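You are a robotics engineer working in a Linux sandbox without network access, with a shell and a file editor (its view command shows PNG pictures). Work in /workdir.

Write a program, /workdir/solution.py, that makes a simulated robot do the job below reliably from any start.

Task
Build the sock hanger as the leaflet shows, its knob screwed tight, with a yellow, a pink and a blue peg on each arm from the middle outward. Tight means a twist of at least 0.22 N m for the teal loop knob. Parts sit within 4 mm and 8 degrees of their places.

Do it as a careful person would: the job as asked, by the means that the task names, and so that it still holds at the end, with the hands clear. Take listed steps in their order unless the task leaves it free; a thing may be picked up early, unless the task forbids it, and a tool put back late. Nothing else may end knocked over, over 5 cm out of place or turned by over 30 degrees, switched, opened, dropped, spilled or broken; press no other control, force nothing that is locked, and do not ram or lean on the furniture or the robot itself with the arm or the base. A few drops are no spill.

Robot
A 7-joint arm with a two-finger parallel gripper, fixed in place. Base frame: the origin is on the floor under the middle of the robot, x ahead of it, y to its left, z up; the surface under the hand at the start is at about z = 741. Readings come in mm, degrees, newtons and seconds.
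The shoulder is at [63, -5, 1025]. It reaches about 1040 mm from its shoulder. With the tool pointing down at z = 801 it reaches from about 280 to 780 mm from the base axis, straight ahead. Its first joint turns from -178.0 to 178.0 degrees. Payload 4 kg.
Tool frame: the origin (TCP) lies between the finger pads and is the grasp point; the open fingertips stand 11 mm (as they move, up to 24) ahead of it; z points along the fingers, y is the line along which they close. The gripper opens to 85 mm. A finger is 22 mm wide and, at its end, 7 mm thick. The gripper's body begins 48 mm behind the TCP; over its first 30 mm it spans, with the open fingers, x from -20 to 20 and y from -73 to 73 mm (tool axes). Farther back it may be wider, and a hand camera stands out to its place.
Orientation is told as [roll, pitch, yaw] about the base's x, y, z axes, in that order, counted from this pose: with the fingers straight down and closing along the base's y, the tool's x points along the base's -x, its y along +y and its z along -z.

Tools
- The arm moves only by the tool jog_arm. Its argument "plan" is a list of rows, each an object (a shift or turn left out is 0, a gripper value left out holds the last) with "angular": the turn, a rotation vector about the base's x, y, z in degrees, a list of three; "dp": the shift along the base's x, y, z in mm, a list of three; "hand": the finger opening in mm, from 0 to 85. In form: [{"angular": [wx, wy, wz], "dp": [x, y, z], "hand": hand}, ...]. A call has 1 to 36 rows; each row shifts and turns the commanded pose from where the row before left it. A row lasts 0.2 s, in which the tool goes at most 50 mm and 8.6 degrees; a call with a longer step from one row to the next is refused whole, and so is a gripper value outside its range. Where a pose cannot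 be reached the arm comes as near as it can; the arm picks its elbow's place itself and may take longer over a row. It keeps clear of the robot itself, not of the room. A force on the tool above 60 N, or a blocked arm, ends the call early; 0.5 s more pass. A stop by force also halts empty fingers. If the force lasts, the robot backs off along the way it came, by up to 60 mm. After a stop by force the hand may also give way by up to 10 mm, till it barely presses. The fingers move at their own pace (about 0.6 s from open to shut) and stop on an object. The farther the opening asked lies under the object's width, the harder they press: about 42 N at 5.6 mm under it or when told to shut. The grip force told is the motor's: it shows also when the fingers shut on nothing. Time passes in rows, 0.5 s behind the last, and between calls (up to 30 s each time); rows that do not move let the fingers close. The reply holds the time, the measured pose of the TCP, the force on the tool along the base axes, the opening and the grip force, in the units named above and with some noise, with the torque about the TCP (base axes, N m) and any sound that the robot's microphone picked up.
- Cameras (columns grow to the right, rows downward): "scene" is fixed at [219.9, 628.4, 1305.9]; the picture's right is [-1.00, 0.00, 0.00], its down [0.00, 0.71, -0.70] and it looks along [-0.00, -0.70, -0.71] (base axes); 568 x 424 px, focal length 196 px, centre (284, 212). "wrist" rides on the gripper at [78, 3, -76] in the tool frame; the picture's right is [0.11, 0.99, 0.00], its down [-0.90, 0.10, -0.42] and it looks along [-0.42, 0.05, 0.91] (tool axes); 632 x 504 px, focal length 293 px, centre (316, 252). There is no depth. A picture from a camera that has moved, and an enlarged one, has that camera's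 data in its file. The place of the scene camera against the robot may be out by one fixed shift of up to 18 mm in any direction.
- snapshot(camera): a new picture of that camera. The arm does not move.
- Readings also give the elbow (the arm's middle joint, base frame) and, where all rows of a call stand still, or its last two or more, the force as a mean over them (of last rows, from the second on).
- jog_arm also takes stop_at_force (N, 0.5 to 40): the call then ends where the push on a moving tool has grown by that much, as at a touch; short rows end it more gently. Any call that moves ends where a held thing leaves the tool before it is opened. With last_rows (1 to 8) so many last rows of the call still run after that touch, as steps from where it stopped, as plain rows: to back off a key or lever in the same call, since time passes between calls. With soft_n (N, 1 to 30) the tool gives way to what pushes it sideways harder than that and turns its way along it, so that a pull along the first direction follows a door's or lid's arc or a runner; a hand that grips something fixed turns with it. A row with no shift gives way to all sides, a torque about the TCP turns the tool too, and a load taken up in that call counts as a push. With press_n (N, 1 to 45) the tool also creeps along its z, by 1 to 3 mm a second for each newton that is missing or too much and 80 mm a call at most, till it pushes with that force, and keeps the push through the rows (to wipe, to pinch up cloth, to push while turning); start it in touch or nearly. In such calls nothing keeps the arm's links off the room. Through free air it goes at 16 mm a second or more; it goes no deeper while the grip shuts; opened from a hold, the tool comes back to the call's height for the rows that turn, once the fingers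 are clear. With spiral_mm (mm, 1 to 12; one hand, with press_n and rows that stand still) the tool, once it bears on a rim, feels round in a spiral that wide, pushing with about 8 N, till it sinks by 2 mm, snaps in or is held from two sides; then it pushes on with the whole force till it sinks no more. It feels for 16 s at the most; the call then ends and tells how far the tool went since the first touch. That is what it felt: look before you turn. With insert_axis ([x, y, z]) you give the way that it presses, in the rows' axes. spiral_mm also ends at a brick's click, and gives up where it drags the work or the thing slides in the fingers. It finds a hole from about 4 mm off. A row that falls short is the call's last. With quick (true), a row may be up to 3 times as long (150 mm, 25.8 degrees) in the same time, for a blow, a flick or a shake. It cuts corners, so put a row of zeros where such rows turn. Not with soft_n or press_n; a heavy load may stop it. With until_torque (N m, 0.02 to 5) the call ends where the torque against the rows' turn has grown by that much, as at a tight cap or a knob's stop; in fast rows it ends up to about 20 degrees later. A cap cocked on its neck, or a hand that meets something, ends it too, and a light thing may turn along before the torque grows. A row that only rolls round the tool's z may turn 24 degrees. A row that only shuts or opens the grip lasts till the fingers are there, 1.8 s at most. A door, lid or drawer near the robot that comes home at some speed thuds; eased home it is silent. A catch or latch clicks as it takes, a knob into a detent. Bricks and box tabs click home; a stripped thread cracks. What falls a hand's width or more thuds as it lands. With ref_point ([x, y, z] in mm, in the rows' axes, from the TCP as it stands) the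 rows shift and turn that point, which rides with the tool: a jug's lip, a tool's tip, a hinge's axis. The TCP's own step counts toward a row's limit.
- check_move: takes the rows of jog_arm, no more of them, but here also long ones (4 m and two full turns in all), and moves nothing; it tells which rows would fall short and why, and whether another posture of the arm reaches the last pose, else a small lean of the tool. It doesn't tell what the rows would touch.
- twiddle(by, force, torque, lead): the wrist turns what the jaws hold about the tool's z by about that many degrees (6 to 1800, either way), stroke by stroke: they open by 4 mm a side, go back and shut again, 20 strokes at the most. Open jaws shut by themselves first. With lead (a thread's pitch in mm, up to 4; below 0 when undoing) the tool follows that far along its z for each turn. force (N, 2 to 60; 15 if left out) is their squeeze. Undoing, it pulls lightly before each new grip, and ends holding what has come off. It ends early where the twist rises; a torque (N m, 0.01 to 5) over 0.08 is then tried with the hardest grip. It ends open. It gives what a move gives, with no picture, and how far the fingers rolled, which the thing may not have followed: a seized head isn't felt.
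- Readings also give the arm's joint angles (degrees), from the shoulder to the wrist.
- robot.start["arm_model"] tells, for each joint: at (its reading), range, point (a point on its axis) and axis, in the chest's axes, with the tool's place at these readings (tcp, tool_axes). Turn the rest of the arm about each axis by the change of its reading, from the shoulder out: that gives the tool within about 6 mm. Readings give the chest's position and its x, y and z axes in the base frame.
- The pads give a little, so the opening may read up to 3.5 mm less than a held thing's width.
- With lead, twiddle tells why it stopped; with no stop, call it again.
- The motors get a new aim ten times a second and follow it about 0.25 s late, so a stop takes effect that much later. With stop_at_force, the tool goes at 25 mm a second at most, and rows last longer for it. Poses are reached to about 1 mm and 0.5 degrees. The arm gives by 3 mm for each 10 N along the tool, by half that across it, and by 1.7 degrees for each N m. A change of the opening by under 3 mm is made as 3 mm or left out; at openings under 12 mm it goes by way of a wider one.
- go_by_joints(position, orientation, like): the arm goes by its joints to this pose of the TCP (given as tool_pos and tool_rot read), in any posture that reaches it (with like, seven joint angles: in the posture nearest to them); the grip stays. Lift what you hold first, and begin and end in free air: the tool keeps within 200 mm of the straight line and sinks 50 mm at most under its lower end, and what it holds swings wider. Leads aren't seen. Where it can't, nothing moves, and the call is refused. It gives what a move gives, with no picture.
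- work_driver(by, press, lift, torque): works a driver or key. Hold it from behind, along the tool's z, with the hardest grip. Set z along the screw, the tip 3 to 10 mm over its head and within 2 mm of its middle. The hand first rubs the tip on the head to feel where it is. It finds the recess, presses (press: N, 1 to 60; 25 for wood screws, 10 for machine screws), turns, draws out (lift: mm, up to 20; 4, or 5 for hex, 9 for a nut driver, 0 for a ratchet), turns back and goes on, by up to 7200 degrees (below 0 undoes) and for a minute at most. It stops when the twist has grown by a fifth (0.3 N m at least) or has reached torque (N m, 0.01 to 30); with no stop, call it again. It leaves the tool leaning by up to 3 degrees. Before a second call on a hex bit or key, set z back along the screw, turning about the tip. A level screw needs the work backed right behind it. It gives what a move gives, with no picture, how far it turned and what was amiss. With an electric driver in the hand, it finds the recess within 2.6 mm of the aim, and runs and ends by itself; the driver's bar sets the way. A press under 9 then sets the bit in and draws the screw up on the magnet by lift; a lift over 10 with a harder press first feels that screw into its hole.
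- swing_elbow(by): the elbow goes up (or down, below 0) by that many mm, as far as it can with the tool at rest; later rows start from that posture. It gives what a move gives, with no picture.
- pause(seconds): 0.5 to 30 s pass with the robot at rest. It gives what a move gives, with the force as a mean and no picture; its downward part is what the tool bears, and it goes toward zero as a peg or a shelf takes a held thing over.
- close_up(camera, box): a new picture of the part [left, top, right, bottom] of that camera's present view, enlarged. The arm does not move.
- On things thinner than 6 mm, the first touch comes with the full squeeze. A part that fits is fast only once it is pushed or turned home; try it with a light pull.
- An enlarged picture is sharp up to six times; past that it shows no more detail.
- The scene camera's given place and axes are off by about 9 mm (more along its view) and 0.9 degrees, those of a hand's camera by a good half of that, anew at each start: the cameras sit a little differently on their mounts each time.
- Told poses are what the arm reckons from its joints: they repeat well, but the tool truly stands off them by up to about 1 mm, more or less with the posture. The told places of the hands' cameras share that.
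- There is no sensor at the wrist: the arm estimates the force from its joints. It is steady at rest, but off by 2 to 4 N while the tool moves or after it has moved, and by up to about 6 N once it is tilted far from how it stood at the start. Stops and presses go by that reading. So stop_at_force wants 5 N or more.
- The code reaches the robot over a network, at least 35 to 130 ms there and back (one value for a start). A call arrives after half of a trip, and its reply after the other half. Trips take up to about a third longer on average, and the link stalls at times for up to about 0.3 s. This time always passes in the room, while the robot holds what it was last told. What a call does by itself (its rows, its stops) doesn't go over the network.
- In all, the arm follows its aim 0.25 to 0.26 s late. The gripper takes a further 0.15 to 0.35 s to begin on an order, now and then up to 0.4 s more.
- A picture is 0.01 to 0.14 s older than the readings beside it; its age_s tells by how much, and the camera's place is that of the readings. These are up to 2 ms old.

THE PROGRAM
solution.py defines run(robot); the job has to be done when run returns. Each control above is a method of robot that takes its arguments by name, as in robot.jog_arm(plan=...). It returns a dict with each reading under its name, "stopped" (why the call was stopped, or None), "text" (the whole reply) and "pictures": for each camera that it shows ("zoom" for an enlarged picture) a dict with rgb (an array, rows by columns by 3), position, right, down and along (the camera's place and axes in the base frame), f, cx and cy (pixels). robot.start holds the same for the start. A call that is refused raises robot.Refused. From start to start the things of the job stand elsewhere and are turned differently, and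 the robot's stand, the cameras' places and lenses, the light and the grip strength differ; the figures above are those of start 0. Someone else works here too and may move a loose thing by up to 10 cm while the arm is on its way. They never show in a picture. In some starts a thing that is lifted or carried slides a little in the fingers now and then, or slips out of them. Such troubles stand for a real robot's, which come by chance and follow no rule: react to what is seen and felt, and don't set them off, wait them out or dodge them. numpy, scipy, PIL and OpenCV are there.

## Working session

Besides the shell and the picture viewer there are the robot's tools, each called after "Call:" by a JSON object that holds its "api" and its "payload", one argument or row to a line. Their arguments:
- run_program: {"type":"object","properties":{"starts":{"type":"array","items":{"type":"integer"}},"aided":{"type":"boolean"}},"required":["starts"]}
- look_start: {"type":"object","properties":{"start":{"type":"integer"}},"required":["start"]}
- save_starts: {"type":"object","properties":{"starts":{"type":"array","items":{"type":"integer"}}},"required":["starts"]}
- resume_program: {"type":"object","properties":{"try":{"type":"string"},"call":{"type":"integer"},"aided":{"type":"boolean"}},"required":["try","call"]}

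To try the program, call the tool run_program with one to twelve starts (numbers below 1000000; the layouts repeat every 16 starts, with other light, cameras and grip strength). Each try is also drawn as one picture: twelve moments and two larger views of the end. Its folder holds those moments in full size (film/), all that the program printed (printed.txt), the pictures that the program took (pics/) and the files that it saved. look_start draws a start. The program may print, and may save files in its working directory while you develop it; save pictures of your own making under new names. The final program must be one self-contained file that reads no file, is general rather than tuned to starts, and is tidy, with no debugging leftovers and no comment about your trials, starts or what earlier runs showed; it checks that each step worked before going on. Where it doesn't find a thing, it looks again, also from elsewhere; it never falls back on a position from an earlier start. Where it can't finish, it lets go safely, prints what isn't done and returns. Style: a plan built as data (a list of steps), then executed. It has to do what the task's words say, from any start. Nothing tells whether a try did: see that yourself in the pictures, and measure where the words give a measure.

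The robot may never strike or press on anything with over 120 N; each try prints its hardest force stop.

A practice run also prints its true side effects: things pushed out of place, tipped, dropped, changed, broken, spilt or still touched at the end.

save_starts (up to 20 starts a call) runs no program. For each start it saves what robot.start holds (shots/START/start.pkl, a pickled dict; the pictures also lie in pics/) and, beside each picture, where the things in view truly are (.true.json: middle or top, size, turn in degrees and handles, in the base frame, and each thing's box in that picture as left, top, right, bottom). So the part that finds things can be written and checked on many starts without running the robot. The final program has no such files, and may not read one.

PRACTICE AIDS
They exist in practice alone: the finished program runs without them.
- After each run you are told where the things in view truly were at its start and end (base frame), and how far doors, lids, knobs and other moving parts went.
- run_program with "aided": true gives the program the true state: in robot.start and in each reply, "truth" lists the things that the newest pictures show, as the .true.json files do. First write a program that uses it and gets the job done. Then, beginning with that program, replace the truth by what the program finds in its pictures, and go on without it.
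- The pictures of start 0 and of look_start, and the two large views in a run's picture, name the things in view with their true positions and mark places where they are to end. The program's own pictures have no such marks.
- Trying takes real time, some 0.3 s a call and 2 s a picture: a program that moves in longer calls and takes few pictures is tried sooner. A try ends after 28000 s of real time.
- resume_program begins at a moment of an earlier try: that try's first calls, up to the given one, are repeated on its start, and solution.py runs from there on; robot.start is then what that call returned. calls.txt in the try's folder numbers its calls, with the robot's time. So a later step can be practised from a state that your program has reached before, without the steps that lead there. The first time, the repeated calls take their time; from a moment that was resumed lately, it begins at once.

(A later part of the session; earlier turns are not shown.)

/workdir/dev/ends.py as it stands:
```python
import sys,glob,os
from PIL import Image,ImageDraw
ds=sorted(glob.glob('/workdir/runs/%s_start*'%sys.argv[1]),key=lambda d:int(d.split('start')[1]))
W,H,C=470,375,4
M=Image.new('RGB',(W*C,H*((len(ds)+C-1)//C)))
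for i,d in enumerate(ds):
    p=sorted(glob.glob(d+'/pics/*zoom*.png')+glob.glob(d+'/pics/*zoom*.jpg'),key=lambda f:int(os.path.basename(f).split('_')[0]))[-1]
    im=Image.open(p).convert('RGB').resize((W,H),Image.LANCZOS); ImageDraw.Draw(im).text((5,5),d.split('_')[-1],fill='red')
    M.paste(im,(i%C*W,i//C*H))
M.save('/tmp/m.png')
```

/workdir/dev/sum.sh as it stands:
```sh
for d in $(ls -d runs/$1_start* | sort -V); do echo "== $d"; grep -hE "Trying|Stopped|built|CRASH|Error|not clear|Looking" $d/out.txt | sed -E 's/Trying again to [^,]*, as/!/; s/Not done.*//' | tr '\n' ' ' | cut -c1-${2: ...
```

Call:
{"api": "run_program", "payload": {
  "starts": [109,110,111,112,113,114,115,116,117,118,119,120]
}}

```text
start 109: the program ran to its end; ended at 1418 s after 776 calls; force stops 0; side effects: none; picture: runs/033_start109/film.png
truly, at the start (base frame, mm): sock hanger stand middle [618.0, 322.0, 844.0], turned -145.0 degrees; teal hanger arm middle [500.0, 687.0, 779.0], turned 7.0 degrees; teal hanger arm middle [512.0, 647.0, 779.0], turned 9.0 degrees; teal hanger arm middle [512.0, 583.0, 779.0], turned 7.0 degrees; teal hanger arm middle [525.0, 525.0, 779.0], turned 20.0 degrees; white hub cover middle [645.0, 673.0, 770.0], turned 26.0 degrees; teal loop knob middle [668.0, 579.0, 780.0], turned 6.0 degrees; yellow hanging peg middle [731.0, 56.0, 797.0], turned 99.0 degrees; yellow hanging peg middle [580.0, -16.0, 797.0], turned 99.0 degrees; yellow hanging peg middle [644.0, 90.0, 797.0], turned 99.0 degrees; yellow hanging peg middle [715.0, 149.0, 797.0], turned -74.0 degrees; pink hanging peg middle [565.0, 77.0, 797.0], turned 108.0 degrees; pink hanging peg middle [738.0, 10.0, 797.0], turned 95.0 degrees; pink hanging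 peg middle [573.0, 30.0, 797.0], turned 99.0 degrees; pink hanging peg middle [636.0, 136.0, 797.0], turned -73.0 degrees; blue hanging peg middle [659.0, -3.0, 797.0], turned -77.0 degrees
truly, at the end (base frame, mm): sock hanger stand middle [618.0, 323.0, 844.0], turned -146.0 degrees; teal hanger arm middle [530.0, 340.0, 900.0], turned 169.0 degrees; teal hanger arm middle [600.0, 235.0, 900.0], turned -101.0 degrees; teal hanger arm middle [635.0, 410.0, 900.0], turned 79.0 degrees; teal hanger arm middle [705.0, 305.0, 899.0], turned -11.0 degrees; white hub cover middle [618.0, 322.0, 921.0], turned -83.0 degrees; teal loop knob middle [618.0, 323.0, 947.0], turned 128.0 degrees; yellow hanging peg middle [687.0, 308.0, 899.0], turned 169.0 degrees; yellow hanging peg middle [603.0, 254.0, 899.0], turned 79.0 degrees; yellow hanging peg middle [631.0, 392.0, 899.0], turned 79.0 degrees; yellow hanging peg middle [548.0, 336.0, 899.0], turned -10.0 degrees; pink hanging peg middle [640.0, 429.0, 899.0], turned -100.0 degrees; pink hanging peg middle [725.0, 301.0, 899.0], turned 168.0 degrees; pink hanging peg middle [596.0, 216.0, 899.0], turned 79.0 degrees; pink hanging peg middle [511.0, 344.0, 899.0], turned -10.0 degrees; blue hanging peg middle [474.0, 351.0, 899.0], turned -11.0 degrees

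start 110: the program ran to its end; ended at 1486 s after 787 calls; force stops 0; side effects: none; picture: runs/033_start110/film.png
truly, at the start (base frame, mm): sock hanger stand middle [489.0, 359.0, 835.0], turned 83.0 degrees; teal hanger arm middle [459.0, 733.0, 751.0], turned 160.0 degrees; teal hanger arm middle [474.0, 652.0, 770.0], turned -6.0 degrees; teal hanger arm middle [456.0, 603.0, 770.0], turned -4.0 degrees; teal hanger arm middle [465.0, 548.0, 770.0], turned -18.0 degrees; white hub cover middle [610.0, 663.0, 761.0], turned 39.0 degrees; teal loop knob middle [591.0, 574.0, 771.0], turned -115.0 degrees; yellow hanging peg middle [613.0, -11.0, 788.0], turned 98.0 degrees; yellow hanging peg middle [461.0, -79.0, 788.0], turned -77.0 degrees; yellow hanging peg middle [528.0, 25.0, 788.0], turned 98.0 degrees; yellow hanging peg middle [601.0, 82.0, 788.0], turned 98.0 degrees; pink hanging peg middle [448.0, 14.0, 788.0], turned 98.0 degrees; pink hanging peg middle [620.0, -58.0, 788.0], turned 98.0 degrees; pink hanging peg middle [454.0, -33.0, 788.0], turned 106.0 degrees; pink hanging peg middle [521.0, 72.0, 788.0], turned 107.0 degrees; blue hanging peg middle [540.0, -69.0, 788.0], turned -91.0 degrees
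truly, at the end (base frame, mm): sock hanger stand middle [488.0, 359.0, 835.0], turned 82.0 degrees; teal hanger arm middle [559.0, 413.0, 890.0], turned 37.0 degrees; teal hanger arm middle [542.0, 288.0, 890.0], turned -53.0 degrees; teal hanger arm middle [418.0, 304.0, 890.0], turned -142.0 degrees; teal hanger arm middle [433.0, 429.0, 890.0], turned 128.0 degrees; white hub cover middle [487.0, 360.0, 912.0], turned 69.0 degrees; teal loop knob middle [488.0, 359.0, 938.0], turned 112.0 degrees; yellow hanging peg middle [433.0, 315.0, 890.0], turned -142.0 degrees; yellow hanging peg middle [544.0, 403.0, 890.0], turned -143.0 degrees; yellow hanging peg middle [444.0, 414.0, 890.0], turned 128.0 degrees; yellow hanging peg middle [530.0, 303.0, 889.0], turned 128.0 degrees; pink hanging peg middle [403.0, 292.0, 890.0], turned -142.0 degrees; pink hanging peg middle [575.0, 425.0, 890.0], turned -142.0 degrees; pink hanging peg middle [421.0, 444.0, 890.0], turned 128.0 degrees; pink hanging peg middle [554.0, 273.0, 890.0], turned 127.0 degrees; blue hanging peg middle [374.0, 268.0, 890.0], turned 38.0 degrees

start 111: the program ran to its end; ended at 1264 s after 726 calls; force stops 0; side effects: none; picture: runs/033_start111/film.png
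truly, at the start (base frame, mm): sock hanger stand middle [637.0, 309.0, 838.0], turned 83.0 degrees; teal hanger arm middle [558.0, 668.0, 770.0], turned -21.0 degrees; teal hanger arm middle [540.0, 618.0, 770.0], turned -12.0 degrees; teal hanger arm middle [549.0, 557.0, 770.0], turned -11.0 degrees; teal hanger arm middle [532.0, 512.0, 770.0], turned -4.0 degrees; white hub cover middle [694.0, 627.0, 761.0], turned -167.0 degrees; teal loop knob middle [680.0, 517.0, 771.0], turned 83.0 degrees; yellow hanging peg middle [719.0, -63.0, 789.0], turned 80.0 degrees; yellow hanging peg middle [546.0, -83.0, 789.0], turned 80.0 degrees; yellow hanging peg middle [645.0, 0.0, 789.0], turned -109.0 degrees; yellow hanging peg middle [736.0, 34.0, 789.0], turned 80.0 degrees; pink hanging peg middle [563.0, 14.0, 789.0], turned 80.0 degrees; pink hanging peg middle [711.0, -111.0, 789.0], turned 75.0 degrees; pink hanging peg middle [555.0, -35.0, 789.0], turned 80.0 degrees; pink hanging peg middle [654.0, 48.0, 789.0], turned -104.0 degrees; blue hanging peg middle [629.0, -97.0, 789.0], turned -109.0 degrees
truly, at the end (base frame, mm): sock hanger stand middle [637.0, 309.0, 838.0], turned 83.0 degrees; teal hanger arm middle [710.0, 366.0, 896.0], turned 38.0 degrees; teal hanger arm middle [580.0, 382.0, 896.0], turned 128.0 degrees; teal hanger arm middle [695.0, 236.0, 896.0], turned -52.0 degrees; teal hanger arm middle [564.0, 252.0, 896.0], turned -142.0 degrees; white hub cover middle [637.0, 310.0, 918.0], turned -134.0 degrees; teal loop knob middle [637.0, 309.0, 945.0], turned -109.0 degrees; yellow hanging peg middle [579.0, 264.0, 895.0], turned 38.0 degrees; yellow hanging peg middle [696.0, 355.0, 895.0], turned 38.0 degrees; yellow hanging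 peg middle [592.0, 367.0, 895.0], turned -52.0 degrees; yellow hanging peg middle [683.0, 251.0, 895.0], turned 128.0 degrees; pink hanging peg middle [708.0, 220.0, 895.0], turned 129.0 degrees; pink hanging peg middle [548.0, 240.0, 895.0], turned 38.0 degrees; pink hanging peg middle [727.0, 379.0, 895.0], turned -142.0 degrees; pink hanging peg middle [567.0, 397.0, 895.0], turned -52.0 degrees; blue hanging peg middle [731.0, 189.0, 895.0], turned -52.0 degrees

start 112: the program ran to its end; ended at 1519 s after 774 calls; force stops 0; side effects: none; picture: runs/033_start112/film.png
truly, at the start (base frame, mm): sock hanger stand middle [478.0, 185.0, 838.0], turned -121.0 degrees; teal hanger arm middle [538.0, 578.0, 772.0], turned 1.0 degrees; teal hanger arm middle [517.0, 518.0, 772.0], turned -13.0 degrees; teal hanger arm middle [515.0, 463.0, 772.0], turned 0.0 degrees; teal hanger arm middle [493.0, 413.0, 772.0], turned -13.0 degrees; white hub cover middle [664.0, 506.0, 763.0], turned 47.0 degrees; teal loop knob middle [637.0, 412.0, 773.0], turned 55.0 degrees; yellow hanging peg middle [563.0, -141.0, 790.0], turned 71.0 degrees; yellow hanging peg middle [392.0, -140.0, 790.0], turned -116.0 degrees; yellow hanging peg middle [499.0, -71.0, 790.0], turned 73.0 degrees; yellow hanging peg middle [591.0, -49.0, 790.0], turned 73.0 degrees; pink hanging peg middle [420.0, -47.0, 790.0], turned -103.0 degrees; pink hanging peg middle [549.0, -187.0, 790.0], turned 73.0 degrees; pink hanging peg middle [406.0, -94.0, 790.0], turned 66.0 degrees; pink hanging peg middle [513.0, -25.0, 790.0], turned 73.0 degrees; blue hanging peg middle [470.0, -163.0, 790.0], turned 74.0 degrees
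truly, at the end (base frame, mm): sock hanger stand middle [478.0, 185.0, 838.0], turned -121.0 degrees; teal hanger arm middle [456.0, 274.0, 895.0], turned 104.0 degrees; teal hanger arm middle [390.0, 164.0, 895.0], turned -166.0 degrees; teal hanger arm middle [500.0, 97.0, 895.0], turned -76.0 degrees; teal hanger arm middle [566.0, 207.0, 895.0], turned 14.0 degrees; white hub cover middle [479.0, 186.0, 917.0], turned 112.0 degrees; teal loop knob middle [478.0, 185.0, 943.0], turned 82.0 degrees; yellow hanging peg middle [461.0, 256.0, 894.0], turned 104.0 degrees; yellow hanging peg middle [496.0, 115.0, 894.0], turned -77.0 degrees; yellow hanging peg middle [408.0, 168.0, 894.0], turned 13.0 degrees; yellow hanging peg middle [549.0, 202.0, 894.0], turned -167.0 degrees; pink hanging peg middle [451.0, 293.0, 895.0], turned -76.0 degrees; pink hanging peg middle [587.0, 211.0, 894.0], turned -167.0 degrees; pink hanging peg middle [371.0, 160.0, 894.0], turned 14.0 degrees; pink hanging peg middle [504.0, 77.0, 895.0], turned 104.0 degrees; blue hanging peg middle [333.0, 150.0, 894.0], turned 13.0 degrees

start 113: the program ran to its end; ended at 1996 s after 1072 calls; force stops 0; side effects: none; picture: runs/033_start113/film.png
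truly, at the start (base frame, mm): sock hanger stand middle [524.0, 89.0, 847.0], turned 6.0 degrees; teal hanger arm middle [533.0, 582.0, 778.0], turned -14.0 degrees; teal hanger arm middle [524.0, 522.0, 778.0], turned 2.0 degrees; teal hanger arm middle [526.0, 458.0, 778.0], turned -3.0 degrees; teal hanger arm middle [515.0, 407.0, 776.0], turned -5.0 degrees; white hub cover middle [681.0, 526.0, 769.0], turned 37.0 degrees; teal loop knob middle [647.0, 432.0, 773.0], turned 109.0 degrees; yellow hanging peg middle [662.0, -212.0, 797.0], turned 79.0 degrees; yellow hanging peg middle [486.0, -228.0, 797.0], turned 79.0 degrees; yellow hanging peg middle [589.0, -147.0, 797.0], turned -93.0 degrees; yellow hanging peg middle [682.0, -115.0, 797.0], turned 79.0 degrees; pink hanging peg middle [506.0, -130.0, 797.0], turned 79.0 degrees; pink hanging peg middle [653.0, -261.0, 797.0], turned 79.0 degrees; pink hanging peg middle [496.0, -179.0, 797.0], turned 79.0 degrees; pink hanging peg middle [599.0, -98.0, 797.0], turned -99.0 degrees; blue hanging peg middle [569.0, -245.0, 797.0], turned 79.0 degrees
truly, at the end (base frame, mm): sock hanger stand middle [525.0, 92.0, 847.0], turned 2.0 degrees; teal hanger arm middle [588.0, 162.0, 906.0], turned 48.0 degrees; teal hanger arm middle [456.0, 156.0, 906.0], turned 138.0 degrees; teal hanger arm middle [595.0, 30.0, 906.0], turned -41.0 degrees; teal hanger arm middle [462.0, 23.0, 906.0], turned -132.0 degrees; white hub cover middle [526.0, 92.0, 928.0], turned -72.0 degrees; teal loop knob middle [525.0, 92.0, 956.0], turned -166.0 degrees; yellow hanging peg middle [469.0, 143.0, 905.0], turned 138.0 degrees; yellow hanging peg middle [580.0, 43.0, 905.0], turned 139.0 degrees; yellow hanging peg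 middle [476.0, 37.0, 905.0], turned -132.0 degrees; yellow hanging peg middle [576.0, 148.0, 905.0], turned -132.0 degrees; pink hanging peg middle [449.0, 7.0, 905.0], turned 48.0 degrees; pink hanging peg middle [603.0, 177.0, 905.0], turned -133.0 degrees; pink hanging peg middle [611.0, 17.0, 905.0], turned 139.0 degrees; pink hanging peg middle [441.0, 170.0, 905.0], turned -42.0 degrees; blue hanging peg middle [641.0, -9.0, 905.0], turned 139.0 degrees

start 114: the program ran to its end; ended at 1536 s after 848 calls; force stops 0; side effects: none; picture: runs/033_start114/film.png
truly, at the start (base frame, mm): sock hanger stand middle [590.0, 281.0, 836.0], turned -66.0 degrees; teal hanger arm middle [556.0, 718.0, 772.0], turned -4.0 degrees; teal hanger arm middle [549.0, 660.0, 772.0], turned 7.0 degrees; teal hanger arm middle [560.0, 616.0, 772.0], turned 1.0 degrees; teal hanger arm middle [498.0, 557.0, 770.0], turned -23.0 degrees; white hub cover middle [695.0, 676.0, 763.0], turned 34.0 degrees; teal loop knob middle [701.0, 459.0, 764.0], turned -1.0 degrees; yellow hanging peg middle [601.0, -68.0, 790.0], turned 93.0 degrees; yellow hanging peg middle [445.0, -122.0, 790.0], turned 92.0 degrees; yellow hanging peg middle [520.0, -25.0, 790.0], turned -79.0 degrees; yellow hanging peg middle [597.0, 25.0, 790.0], turned 98.0 degrees; pink hanging peg middle [440.0, -29.0, 790.0], turned 93.0 degrees; pink hanging peg middle [603.0, -115.0, 790.0], turned 93.0 degrees; pink hanging peg middle [442.0, -75.0, 790.0], turned -85.0 degrees; pink hanging peg middle [517.0, 21.0, 790.0], turned 93.0 degrees; blue hanging peg middle [524.0, -119.0, 790.0], turned 95.0 degrees
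truly, at the end (base frame, mm): sock hanger stand middle [593.0, 278.0, 836.0], turned -155.0 degrees; teal hanger arm middle [510.0, 308.0, 891.0], turned 161.0 degrees; teal hanger arm middle [562.0, 195.0, 891.0], turned -110.0 degrees; teal hanger arm middle [676.0, 248.0, 892.0], turned -20.0 degrees; teal hanger arm middle [623.0, 361.0, 891.0], turned 70.0 degrees; white hub cover middle [594.0, 278.0, 912.0], turned -4.0 degrees; teal loop knob middle [593.0, 278.0, 938.0], turned -79.0 degrees; yellow hanging peg middle [659.0, 255.0, 891.0], turned -20.0 degrees; yellow hanging peg middle [527.0, 301.0, 891.0], turned 160.0 degrees; yellow hanging peg middle [569.0, 212.0, 891.0], turned 69.0 degrees; yellow hanging peg middle [618.0, 345.0, 891.0], turned -109.0 degrees; pink hanging peg middle [555.0, 177.0, 891.0], turned 71.0 degrees; pink hanging peg middle [629.0, 380.0, 891.0], turned 70.0 degrees; pink hanging peg middle [491.0, 314.0, 891.0], turned -20.0 degrees; pink hanging peg middle [695.0, 242.0, 891.0], turned -20.0 degrees; blue hanging peg middle [543.0, 143.0, 891.0], turned 69.0 degrees

start 115: the program ran to its end; ended at 1335 s after 714 calls; force stops 0; side effects: none; picture: runs/033_start115/film.png
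truly, at the start (base frame, mm): sock hanger stand middle [571.0, 194.0, 843.0], turned -110.0 degrees; teal hanger arm middle [452.0, 603.0, 777.0], turned 21.0 degrees; teal hanger arm middle [464.0, 552.0, 777.0], turned 33.0 degrees; teal hanger arm middle [488.0, 508.0, 777.0], turned 25.0 degrees; teal hanger arm middle [492.0, 456.0, 777.0], turned 15.0 degrees; white hub cover middle [597.0, 617.0, 768.0], turned -112.0 degrees; teal loop knob middle [611.0, 480.0, 772.0], turned 12.0 degrees; yellow hanging peg middle [591.0, -106.0, 795.0], turned 69.0 degrees; yellow hanging peg middle [423.0, -117.0, 795.0], turned 78.0 degrees; yellow hanging peg middle [523.0, -42.0, 795.0], turned 78.0 degrees; yellow hanging peg middle [612.0, -13.0, 795.0], turned 78.0 degrees; pink hanging peg middle [444.0, -24.0, 795.0], turned 87.0 degrees; pink hanging peg middle [581.0, -152.0, 795.0], turned -93.0 degrees; pink hanging peg middle [433.0, -71.0, 795.0], turned -111.0 degrees; pink hanging peg middle [533.0, 5.0, 795.0], turned 78.0 degrees; blue hanging peg middle [502.0, -134.0, 795.0], turned 78.0 degrees
truly, at the end (base frame, mm): sock hanger stand middle [572.0, 195.0, 843.0], turned -111.0 degrees; teal hanger arm middle [536.0, 277.0, 899.0], turned 113.0 degrees; teal hanger arm middle [654.0, 231.0, 899.0], turned 23.0 degrees; teal hanger arm middle [490.0, 159.0, 899.0], turned -157.0 degrees; teal hanger arm middle [608.0, 113.0, 899.0], turned -66.0 degrees; white hub cover middle [573.0, 194.0, 920.0], turned -95.0 degrees; teal loop knob middle [572.0, 195.0, 946.0], turned -69.0 degrees; yellow hanging peg middle [638.0, 224.0, 898.0], turned -157.0 degrees; yellow hanging peg middle [507.0, 166.0, 898.0], turned 23.0 degrees; yellow hanging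 peg middle [544.0, 260.0, 898.0], turned 113.0 degrees; yellow hanging peg middle [601.0, 129.0, 898.0], turned 114.0 degrees; pink hanging peg middle [616.0, 94.0, 898.0], turned 114.0 degrees; pink hanging peg middle [472.0, 152.0, 898.0], turned -157.0 degrees; pink hanging peg middle [672.0, 239.0, 898.0], turned -157.0 degrees; pink hanging peg middle [529.0, 295.0, 898.0], turned 113.0 degrees; blue hanging peg middle [632.0, 60.0, 898.0], turned 113.0 degrees

start 116: the program ran to its end; ended at 1602 s after 894 calls; force stops 0; side effects: none; picture: runs/033_start116/film.png
truly, at the start (base frame, mm): sock hanger stand middle [628.0, 326.0, 848.0], turned 115.0 degrees; teal hanger arm middle [595.0, 648.0, 780.0], turned 0.0 degrees; teal hanger arm middle [588.0, 601.0, 780.0], turned -6.0 degrees; teal hanger arm middle [590.0, 539.0, 780.0], turned 0.0 degrees; teal hanger arm middle [579.0, 486.0, 780.0], turned -2.0 degrees; white hub cover middle [732.0, 597.0, 771.0], turned -101.0 degrees; teal loop knob middle [729.0, 496.0, 782.0], turned -85.0 degrees; yellow hanging peg middle [696.0, -48.0, 799.0], turned 84.0 degrees; yellow hanging peg middle [526.0, -78.0, 799.0], turned -106.0 degrees; yellow hanging peg middle [619.0, 9.0, 799.0], turned 84.0 degrees; yellow hanging peg middle [706.0, 48.0, 799.0], turned 87.0 degrees; pink hanging peg middle [536.0, 19.0, 799.0], turned 84.0 degrees; pink hanging peg middle [690.0, -97.0, 799.0], turned 84.0 degrees; pink hanging peg middle [531.0, -30.0, 799.0], turned 84.0 degrees; pink hanging peg middle [624.0, 58.0, 799.0], turned -105.0 degrees; blue hanging peg middle [608.0, -87.0, 799.0], turned -99.0 degrees
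truly, at the end (base frame, mm): sock hanger stand middle [628.0, 326.0, 848.0], turned 114.0 degrees; teal hanger arm middle [595.0, 240.0, 905.0], turned -111.0 degrees; teal hanger arm middle [714.0, 294.0, 905.0], turned -21.0 degrees; teal hanger arm middle [661.0, 412.0, 905.0], turned 69.0 degrees; teal hanger arm middle [541.0, 358.0, 905.0], turned 160.0 degrees; white hub cover middle [628.0, 327.0, 927.0], turned 165.0 degrees; teal loop knob middle [628.0, 326.0, 954.0], turned -10.0 degrees; yellow hanging peg middle [601.0, 258.0, 904.0], turned 68.0 degrees; yellow hanging peg middle [655.0, 395.0, 904.0], turned 69.0 degrees; yellow hanging peg middle [696.0, 300.0, 904.0], turned -21.0 degrees; yellow hanging peg middle [559.0, 352.0, 904.0], turned 160.0 degrees; pink hanging peg middle [733.0, 287.0, 904.0], turned -21.0 degrees; pink hanging peg middle [523.0, 365.0, 904.0], turned 160.0 degrees; pink hanging peg middle [669.0, 431.0, 904.0], turned -110.0 degrees; pink hanging peg middle [587.0, 221.0, 904.0], turned -110.0 degrees; blue hanging peg middle [683.0, 468.0, 904.0], turned -111.0 degrees

start 117: the program ran to its end; ended at 1375 s after 744 calls; force stops 0; side effects: none; picture: runs/033_start117/film.png
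truly, at the start (base frame, mm): sock hanger stand middle [584.0, 210.0, 845.0], turned 109.0 degrees; teal hanger arm middle [508.0, 648.0, 761.0], turned 105.0 degrees; teal hanger arm middle [523.0, 540.0, 780.0], turned -18.0 degrees; teal hanger arm middle [523.0, 485.0, 780.0], turned -6.0 degrees; teal hanger arm middle [488.0, 396.0, 761.0], turned -149.0 degrees; white hub cover middle [675.0, 543.0, 770.0], turned -77.0 degrees; teal loop knob middle [652.0, 435.0, 775.0], turned -126.0 degrees; yellow hanging peg middle [673.0, -145.0, 798.0], turned 85.0 degrees; yellow hanging peg middle [506.0, -177.0, 798.0], turned 92.0 degrees; yellow hanging peg middle [596.0, -90.0, 798.0], turned 75.0 degrees; yellow hanging peg middle [682.0, -50.0, 798.0], turned -86.0 degrees; pink hanging peg middle [515.0, -82.0, 798.0], turned -97.0 degrees; pink hanging peg middle [668.0, -192.0, 798.0], turned 78.0 degrees; pink hanging peg middle [511.0, -130.0, 798.0], turned 75.0 degrees; pink hanging peg middle [601.0, -42.0, 798.0], turned 89.0 degrees; blue hanging peg middle [587.0, -185.0, 798.0], turned 79.0 degrees
truly, at the end (base frame, mm): sock hanger stand middle [584.0, 210.0, 845.0], turned 109.0 degrees; teal hanger arm middle [665.0, 170.0, 902.0], turned -27.0 degrees; teal hanger arm middle [625.0, 291.0, 902.0], turned 63.0 degrees; teal hanger arm middle [503.0, 250.0, 902.0], turned 154.0 degrees; teal hanger arm middle [544.0, 129.0, 902.0], turned -117.0 degrees; white hub cover middle [585.0, 209.0, 923.0], turned -25.0 degrees; teal loop knob middle [584.0, 210.0, 950.0], turned -36.0 degrees; yellow hanging peg middle [520.0, 241.0, 901.0], turned 154.0 degrees; yellow hanging peg middle [648.0, 178.0, 901.0], turned 153.0 degrees; yellow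 hanging peg middle [552.0, 147.0, 901.0], turned 63.0 degrees; yellow hanging peg middle [618.0, 274.0, 901.0], turned 63.0 degrees; pink hanging peg middle [683.0, 161.0, 901.0], turned 153.0 degrees; pink hanging peg middle [486.0, 258.0, 901.0], turned 153.0 degrees; pink hanging peg middle [635.0, 309.0, 901.0], turned -117.0 degrees; pink hanging peg middle [535.0, 112.0, 901.0], turned 64.0 degrees; blue hanging peg middle [717.0, 144.0, 901.0], turned -27.0 degrees
solution.py:1975: UserWarning: Gimbal lock detected. Setting third angle to zero since it is not possible to uniquely determine all angles.
  note("take", part.kind, part.frame, "grip", grip.frame, grip.width, grip.cost, self.planner.play(part, grip))  #D
solution.py:2147: UserWarning: Gimbal lock detected. Setting third angle to zero since it is not possible to uniquely determine all angles.
  note("set down", move.goal.frame)  #D

start 118: the program ran to its end; ended at 1571 s after 837 calls; force stops 0; side effects: none; picture: runs/033_start118/film.png
truly, at the start (base frame, mm): sock hanger stand middle [379.0, 140.0, 826.0], turned 168.0 degrees; teal hanger arm middle [350.0, 606.0, 761.0], turned 28.0 degrees; teal hanger arm middle [362.0, 540.0, 761.0], turned 4.0 degrees; teal hanger arm middle [479.0, 523.0, 759.0], turned -156.0 degrees; teal hanger arm middle [373.0, 409.0, 751.0], turned -24.0 degrees; white hub cover middle [490.0, 604.0, 752.0], turned -2.0 degrees; teal loop knob middle [501.0, 465.0, 756.0], turned -77.0 degrees; yellow hanging peg middle [561.0, -50.0, 779.0], turned 115.0 degrees; yellow hanging peg middle [434.0, -161.0, 779.0], turned 115.0 degrees; yellow hanging peg middle [468.0, -41.0, 779.0], turned 115.0 degrees; yellow hanging peg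 middle [521.0, 36.0, 779.0], turned 115.0 degrees; pink hanging peg middle [394.0, -75.0, 779.0], turned 115.0 degrees; pink hanging peg middle [581.0, -93.0, 779.0], turned 115.0 degrees; pink hanging peg middle [414.0, -118.0, 779.0], turned 115.0 degrees; pink hanging peg middle [448.0, 2.0, 779.0], turned -65.0 degrees; blue hanging peg middle [508.0, -127.0, 779.0], turned 110.0 degrees
truly, at the end (base frame, mm): sock hanger stand middle [379.0, 140.0, 826.0], turned 167.0 degrees; teal hanger arm middle [303.0, 93.0, 882.0], turned -148.0 degrees; teal hanger arm middle [427.0, 65.0, 882.0], turned -57.0 degrees; teal hanger arm middle [332.0, 217.0, 882.0], turned 122.0 degrees; teal hanger arm middle [455.0, 188.0, 882.0], turned 32.0 degrees; white hub cover middle [379.0, 140.0, 904.0], turned -163.0 degrees; teal loop knob middle [379.0, 140.0, 930.0], turned 17.0 degrees; yellow hanging peg middle [418.0, 80.0, 881.0], turned 121.0 degrees; yellow hanging peg middle [342.0, 202.0, 881.0], turned 122.0 degrees; yellow hanging peg middle [319.0, 103.0, 882.0], turned -148.0 degrees; yellow hanging peg middle [439.0, 178.0, 882.0], turned 32.0 degrees; pink hanging peg middle [286.0, 83.0, 882.0], turned 31.0 degrees; pink hanging peg middle [321.0, 234.0, 881.0], turned 121.0 degrees; pink hanging peg middle [438.0, 48.0, 881.0], turned 122.0 degrees; pink hanging peg middle [472.0, 199.0, 882.0], turned -149.0 degrees; blue hanging peg middle [302.0, 267.0, 881.0], turned 121.0 degrees

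start 119: the program ran to its end; ended at 1470 s after 850 calls; force stops 0; side effects: none; picture: runs/033_start119/film.png
truly, at the start (base frame, mm): sock hanger stand middle [439.0, 232.0, 836.0], turned 162.0 degrees; teal hanger arm middle [399.0, 541.0, 769.0], turned 8.0 degrees; teal hanger arm middle [406.0, 488.0, 769.0], turned 8.0 degrees; teal hanger arm middle [408.0, 435.0, 769.0], turned 1.0 degrees; teal hanger arm middle [416.0, 387.0, 769.0], turned 4.0 degrees; white hub cover middle [548.0, 528.0, 760.0], turned -85.0 degrees; teal loop knob middle [573.0, 390.0, 765.0], turned -83.0 degrees; yellow hanging peg middle [592.0, -75.0, 787.0], turned 97.0 degrees; yellow hanging peg middle [437.0, -144.0, 787.0], turned 97.0 degrees; yellow hanging peg middle [505.0, -38.0, 787.0], turned 97.0 degrees; yellow hanging peg middle [580.0, 20.0, 787.0], turned 89.0 degrees; pink hanging peg middle [424.0, -48.0, 787.0], turned 97.0 degrees; pink hanging peg middle [599.0, -123.0, 787.0], turned -84.0 degrees; pink hanging peg middle [430.0, -96.0, 787.0], turned 97.0 degrees; pink hanging peg middle [499.0, 10.0, 787.0], turned 106.0 degrees; blue hanging peg middle [518.0, -133.0, 787.0], turned 97.0 degrees
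truly, at the end (base frame, mm): sock hanger stand middle [439.0, 232.0, 836.0], turned 159.0 degrees; teal hanger arm middle [356.0, 195.0, 892.0], turned -156.0 degrees; teal hanger arm middle [476.0, 150.0, 892.0], turned -66.0 degrees; teal hanger arm middle [522.0, 269.0, 892.0], turned 23.0 degrees; teal hanger arm middle [401.0, 315.0, 892.0], turned 115.0 degrees; white hub cover middle [440.0, 232.0, 914.0], turned -9.0 degrees; teal loop knob middle [439.0, 232.0, 940.0], turned 32.0 degrees; yellow hanging peg middle [374.0, 203.0, 891.0], turned -156.0 degrees; yellow hanging peg middle [505.0, 261.0, 891.0], turned 24.0 degrees; yellow hanging peg middle [409.0, 298.0, 891.0], turned 115.0 degrees; yellow hanging peg middle [468.0, 167.0, 891.0], turned 115.0 degrees; pink hanging peg middle [338.0, 188.0, 892.0], turned -156.0 degrees; pink hanging peg middle [393.0, 333.0, 892.0], turned -66.0 degrees; pink hanging peg middle [540.0, 277.0, 891.0], turned 24.0 degrees; pink hanging peg middle [484.0, 131.0, 891.0], turned 115.0 degrees; blue hanging peg middle [576.0, 292.0, 891.0], turned 23.0 degrees

start 120: the program ran to its end; ended at 1364 s after 756 calls; force stops 0; side effects: none; picture: runs/033_start120/film.png
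truly, at the start (base frame, mm): sock hanger stand middle [514.0, 283.0, 849.0], turned -147.0 degrees; teal hanger arm middle [522.0, 666.0, 779.0], turned -8.0 degrees; teal hanger arm middle [532.0, 609.0, 781.0], turned 4.0 degrees; teal hanger arm middle [513.0, 553.0, 781.0], turned -8.0 degrees; teal hanger arm middle [511.0, 498.0, 781.0], turned -18.0 degrees; white hub cover middle [674.0, 608.0, 771.0], turned -95.0 degrees; teal loop knob middle [667.0, 511.0, 782.0], turned -80.0 degrees; yellow hanging peg middle [561.0, -86.0, 800.0], turned 97.0 degrees; yellow hanging peg middle [390.0, -130.0, 800.0], turned 83.0 degrees; yellow hanging peg middle [478.0, -34.0, 800.0], turned -94.0 degrees; yellow hanging peg middle [564.0, 13.0, 800.0], turned -98.0 degrees; pink hanging peg middle [393.0, -31.0, 800.0], turned 97.0 degrees; pink hanging peg middle [559.0, -136.0, 800.0], turned -97.0 degrees; pink hanging peg middle [391.0, -80.0, 800.0], turned 94.0 degrees; pink hanging peg middle [479.0, 16.0, 800.0], turned 88.0 degrees; blue hanging peg middle [474.0, -133.0, 800.0], turned 98.0 degrees
truly, at the end (base frame, mm): sock hanger stand middle [514.0, 284.0, 849.0], turned -149.0 degrees; teal hanger arm middle [605.0, 261.0, 908.0], turned -14.0 degrees; teal hanger arm middle [537.0, 375.0, 908.0], turned 76.0 degrees; teal hanger arm middle [492.0, 192.0, 908.0], turned -104.0 degrees; teal hanger arm middle [423.0, 306.0, 908.0], turned 166.0 degrees; white hub cover middle [514.0, 283.0, 930.0], turned -26.0 degrees; teal loop knob middle [514.0, 284.0, 958.0], turned -167.0 degrees; yellow hanging peg middle [441.0, 301.0, 907.0], turned 165.0 degrees; yellow hanging peg middle [587.0, 265.0, 907.0], turned 166.0 degrees; yellow hanging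 peg middle [496.0, 211.0, 907.0], turned -104.0 degrees; yellow hanging peg middle [533.0, 356.0, 907.0], turned 76.0 degrees; pink hanging peg middle [626.0, 257.0, 907.0], turned 166.0 degrees; pink hanging peg middle [542.0, 394.0, 907.0], turned 77.0 degrees; pink hanging peg middle [487.0, 172.0, 907.0], turned 76.0 degrees; pink hanging peg middle [403.0, 311.0, 907.0], turned 166.0 degrees; blue hanging peg middle [552.0, 433.0, 907.0], turned -104.0 degrees
```

```bash
cd /workdir; sh dev/sum.sh 033 | grep -v '^$' | cut -c1-260; grep -H twists runs/033_start*/out.txt | sed -E 's/ +/ /g; s/runs\///; s/\/out.txt//'| cut -c1-120; grep -H "turns" runs/033_start*/out.txt | sed -E 's/ +/ /g; s/runs\///; s/\/out.txt//' | awk -F: '{a[$1]=a[$1] " " $2} END{for(k in a) print k, a[k]}' | sed -E 's/\[[0-9]+\] turns//g' | sort | cut -c1-200; grep -n "hanger sought\|carry hanger" runs/033_start114/out.txt | sed -E 's/ +/ /g'
```

```text
== runs/033_start109
[774] The hanger is built. 
== runs/033_start110
[785] The hanger is built. 
== runs/033_start111
[724] The hanger is built. 
== runs/033_start112
[605] ! the blue peg slipped out of the fingers. [669] ! the blue peg is out of the hand's reach. [693] ! the blue peg is out of the hand's reach. [711] ! the blue peg is out of the hand's reach. [729] ! the blue peg is out of the hand's reach. [747] ! the blu
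== runs/033_start113
[111] ! the fingers did not get the arm. [142] ! the arm does not lie as expected. [311] ! the arm does not go in. [1070] The hanger is built. 
== runs/033_start114
[116] ! the arm slipped out of the fingers. [845] The hanger is built. 
== runs/033_start115
[154] ! the fingers did not get the arm. [712] The hanger is built. 
== runs/033_start116
[139] ! the arm slipped out of the fingers. [167] ! the fingers did not get the arm. [307] ! the fingers did not get the knob. [892] The hanger is built. 
== runs/033_start117
[145] ! the arm does not lie as expected. [742] The hanger is built. 
== runs/033_start118
[92] ! the arm does not lie as expected. [834] The hanger is built. 
== runs/033_start119
[315] ! the knob does not get tight. [848] The hanger is built. 
== runs/033_start120
[754] The hanger is built. 
033_start109:[295] twists [0.15 0.53 0.44] 26.20
033_start109:[317] twists by loop [0.6 0.45] 24.70
033_start110:[276] twists [0.39 0.51] 23.90
033_start110:[310] twists by loop [0.28 0.39 0.54] 22.80
033_start111:[281] twists [0.27 0.46] 35.70
033_start112:[244] twists [0.31 0.42] 38.20
033_start113:[560] twists [ 0.14 0.01 -0.08 0.02 0.16 -0.01 0.02 0.17 0.2 0.4 0.31] 24.20
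033_start113:[585] twists by loop [0.62 0.47] 22.20
033_start114:[329] twists [0.18 0.3 0.22 0.38 0.39] 28.50
033_start114:[369] twists by loop [-0.11 0.36 0.42] 27.20
033_start115:[280] twists [0.28 0.48] 37.70
033_start116:[414] twists [0.3 0.19 0.19 0.17 0.42 0.3 ] 20.40
033_start116:[435] twists by loop [0.48 0.3 ] 19.40
033_start117:[307] twists [0.33 0.44] 44.80
033_start118:[363] twists [0.19 0.47 0.38] 40.60
033_start119:[277] twists [0.19 0.08 0.24 0.35 0.48] 25.00
033_start119:[305] twists by loop [-0.1 -0.41 -0.1 0.07 -0.24 -0.16] 25.20
033_start119:[350] twists [0.64 0.23] 24.30
033_start119:[372] twists by loop [0.41 0.62] 23.80
033_start120:[293] twists [0.1 0.41 0.36] 23.00
033_start120:[315] twists by loop [0.4 0.37] 21.30
033_start109   [ 1.27 -0.02 -0.36 0.13]  [ 0.28 -0.06 -0.42 0.04]
033_start110   [ 0.18 -0.91 -0.81 0.26]  [ 0.28 -0.65 -0.76 0.21]
033_start111   [-0.06 -0.02 -0.1 -0.43]
033_start113   [ 1.76 0.06 -0.42 -1.55]  [ 0.05 0.15 -0.38 -1.37]  [ 0.07 0.16 -0.31 -1.08]
033_start114   [-0.48 -0.66 0.92 -0.64]  [-0.54 -0.78 0.07 -0.51]
033_start115   [ 0.27 0.68 0.36 -0.35]
033_start116   [ 0.48 -0.42 0.45 -1.84]  [ 0.44 -0.3 0.47 -0.15]
033_start117   [ 0.29 -1.56 0.17 -0.06]  [ 0.28 -0.5 0.19 -0.09]
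033_start118   [-1.1 1.01 -0.12 -0.62]  [-0.1 0.28 -0.19 -0.73]
033_start119   [ 1.29 -1.02 0.38 -1.54]  [ 1. -0.18 0.35 -0.1 ]
033_start120   [ 0.47 -1.07 -0.01 0.11]  [ 0.45 -0.07 -0.03 0.09]
149:[376] hanger sought [ 0.2 -2.8 -0. 0. 0. 48.9] 0.95
156:[380] carry hanger [ 0. 0. 0. -0. -0. -48.2]
```

```bash
cd /workdir && python3 dev/ends.py 033
```

```text
(no output)
```

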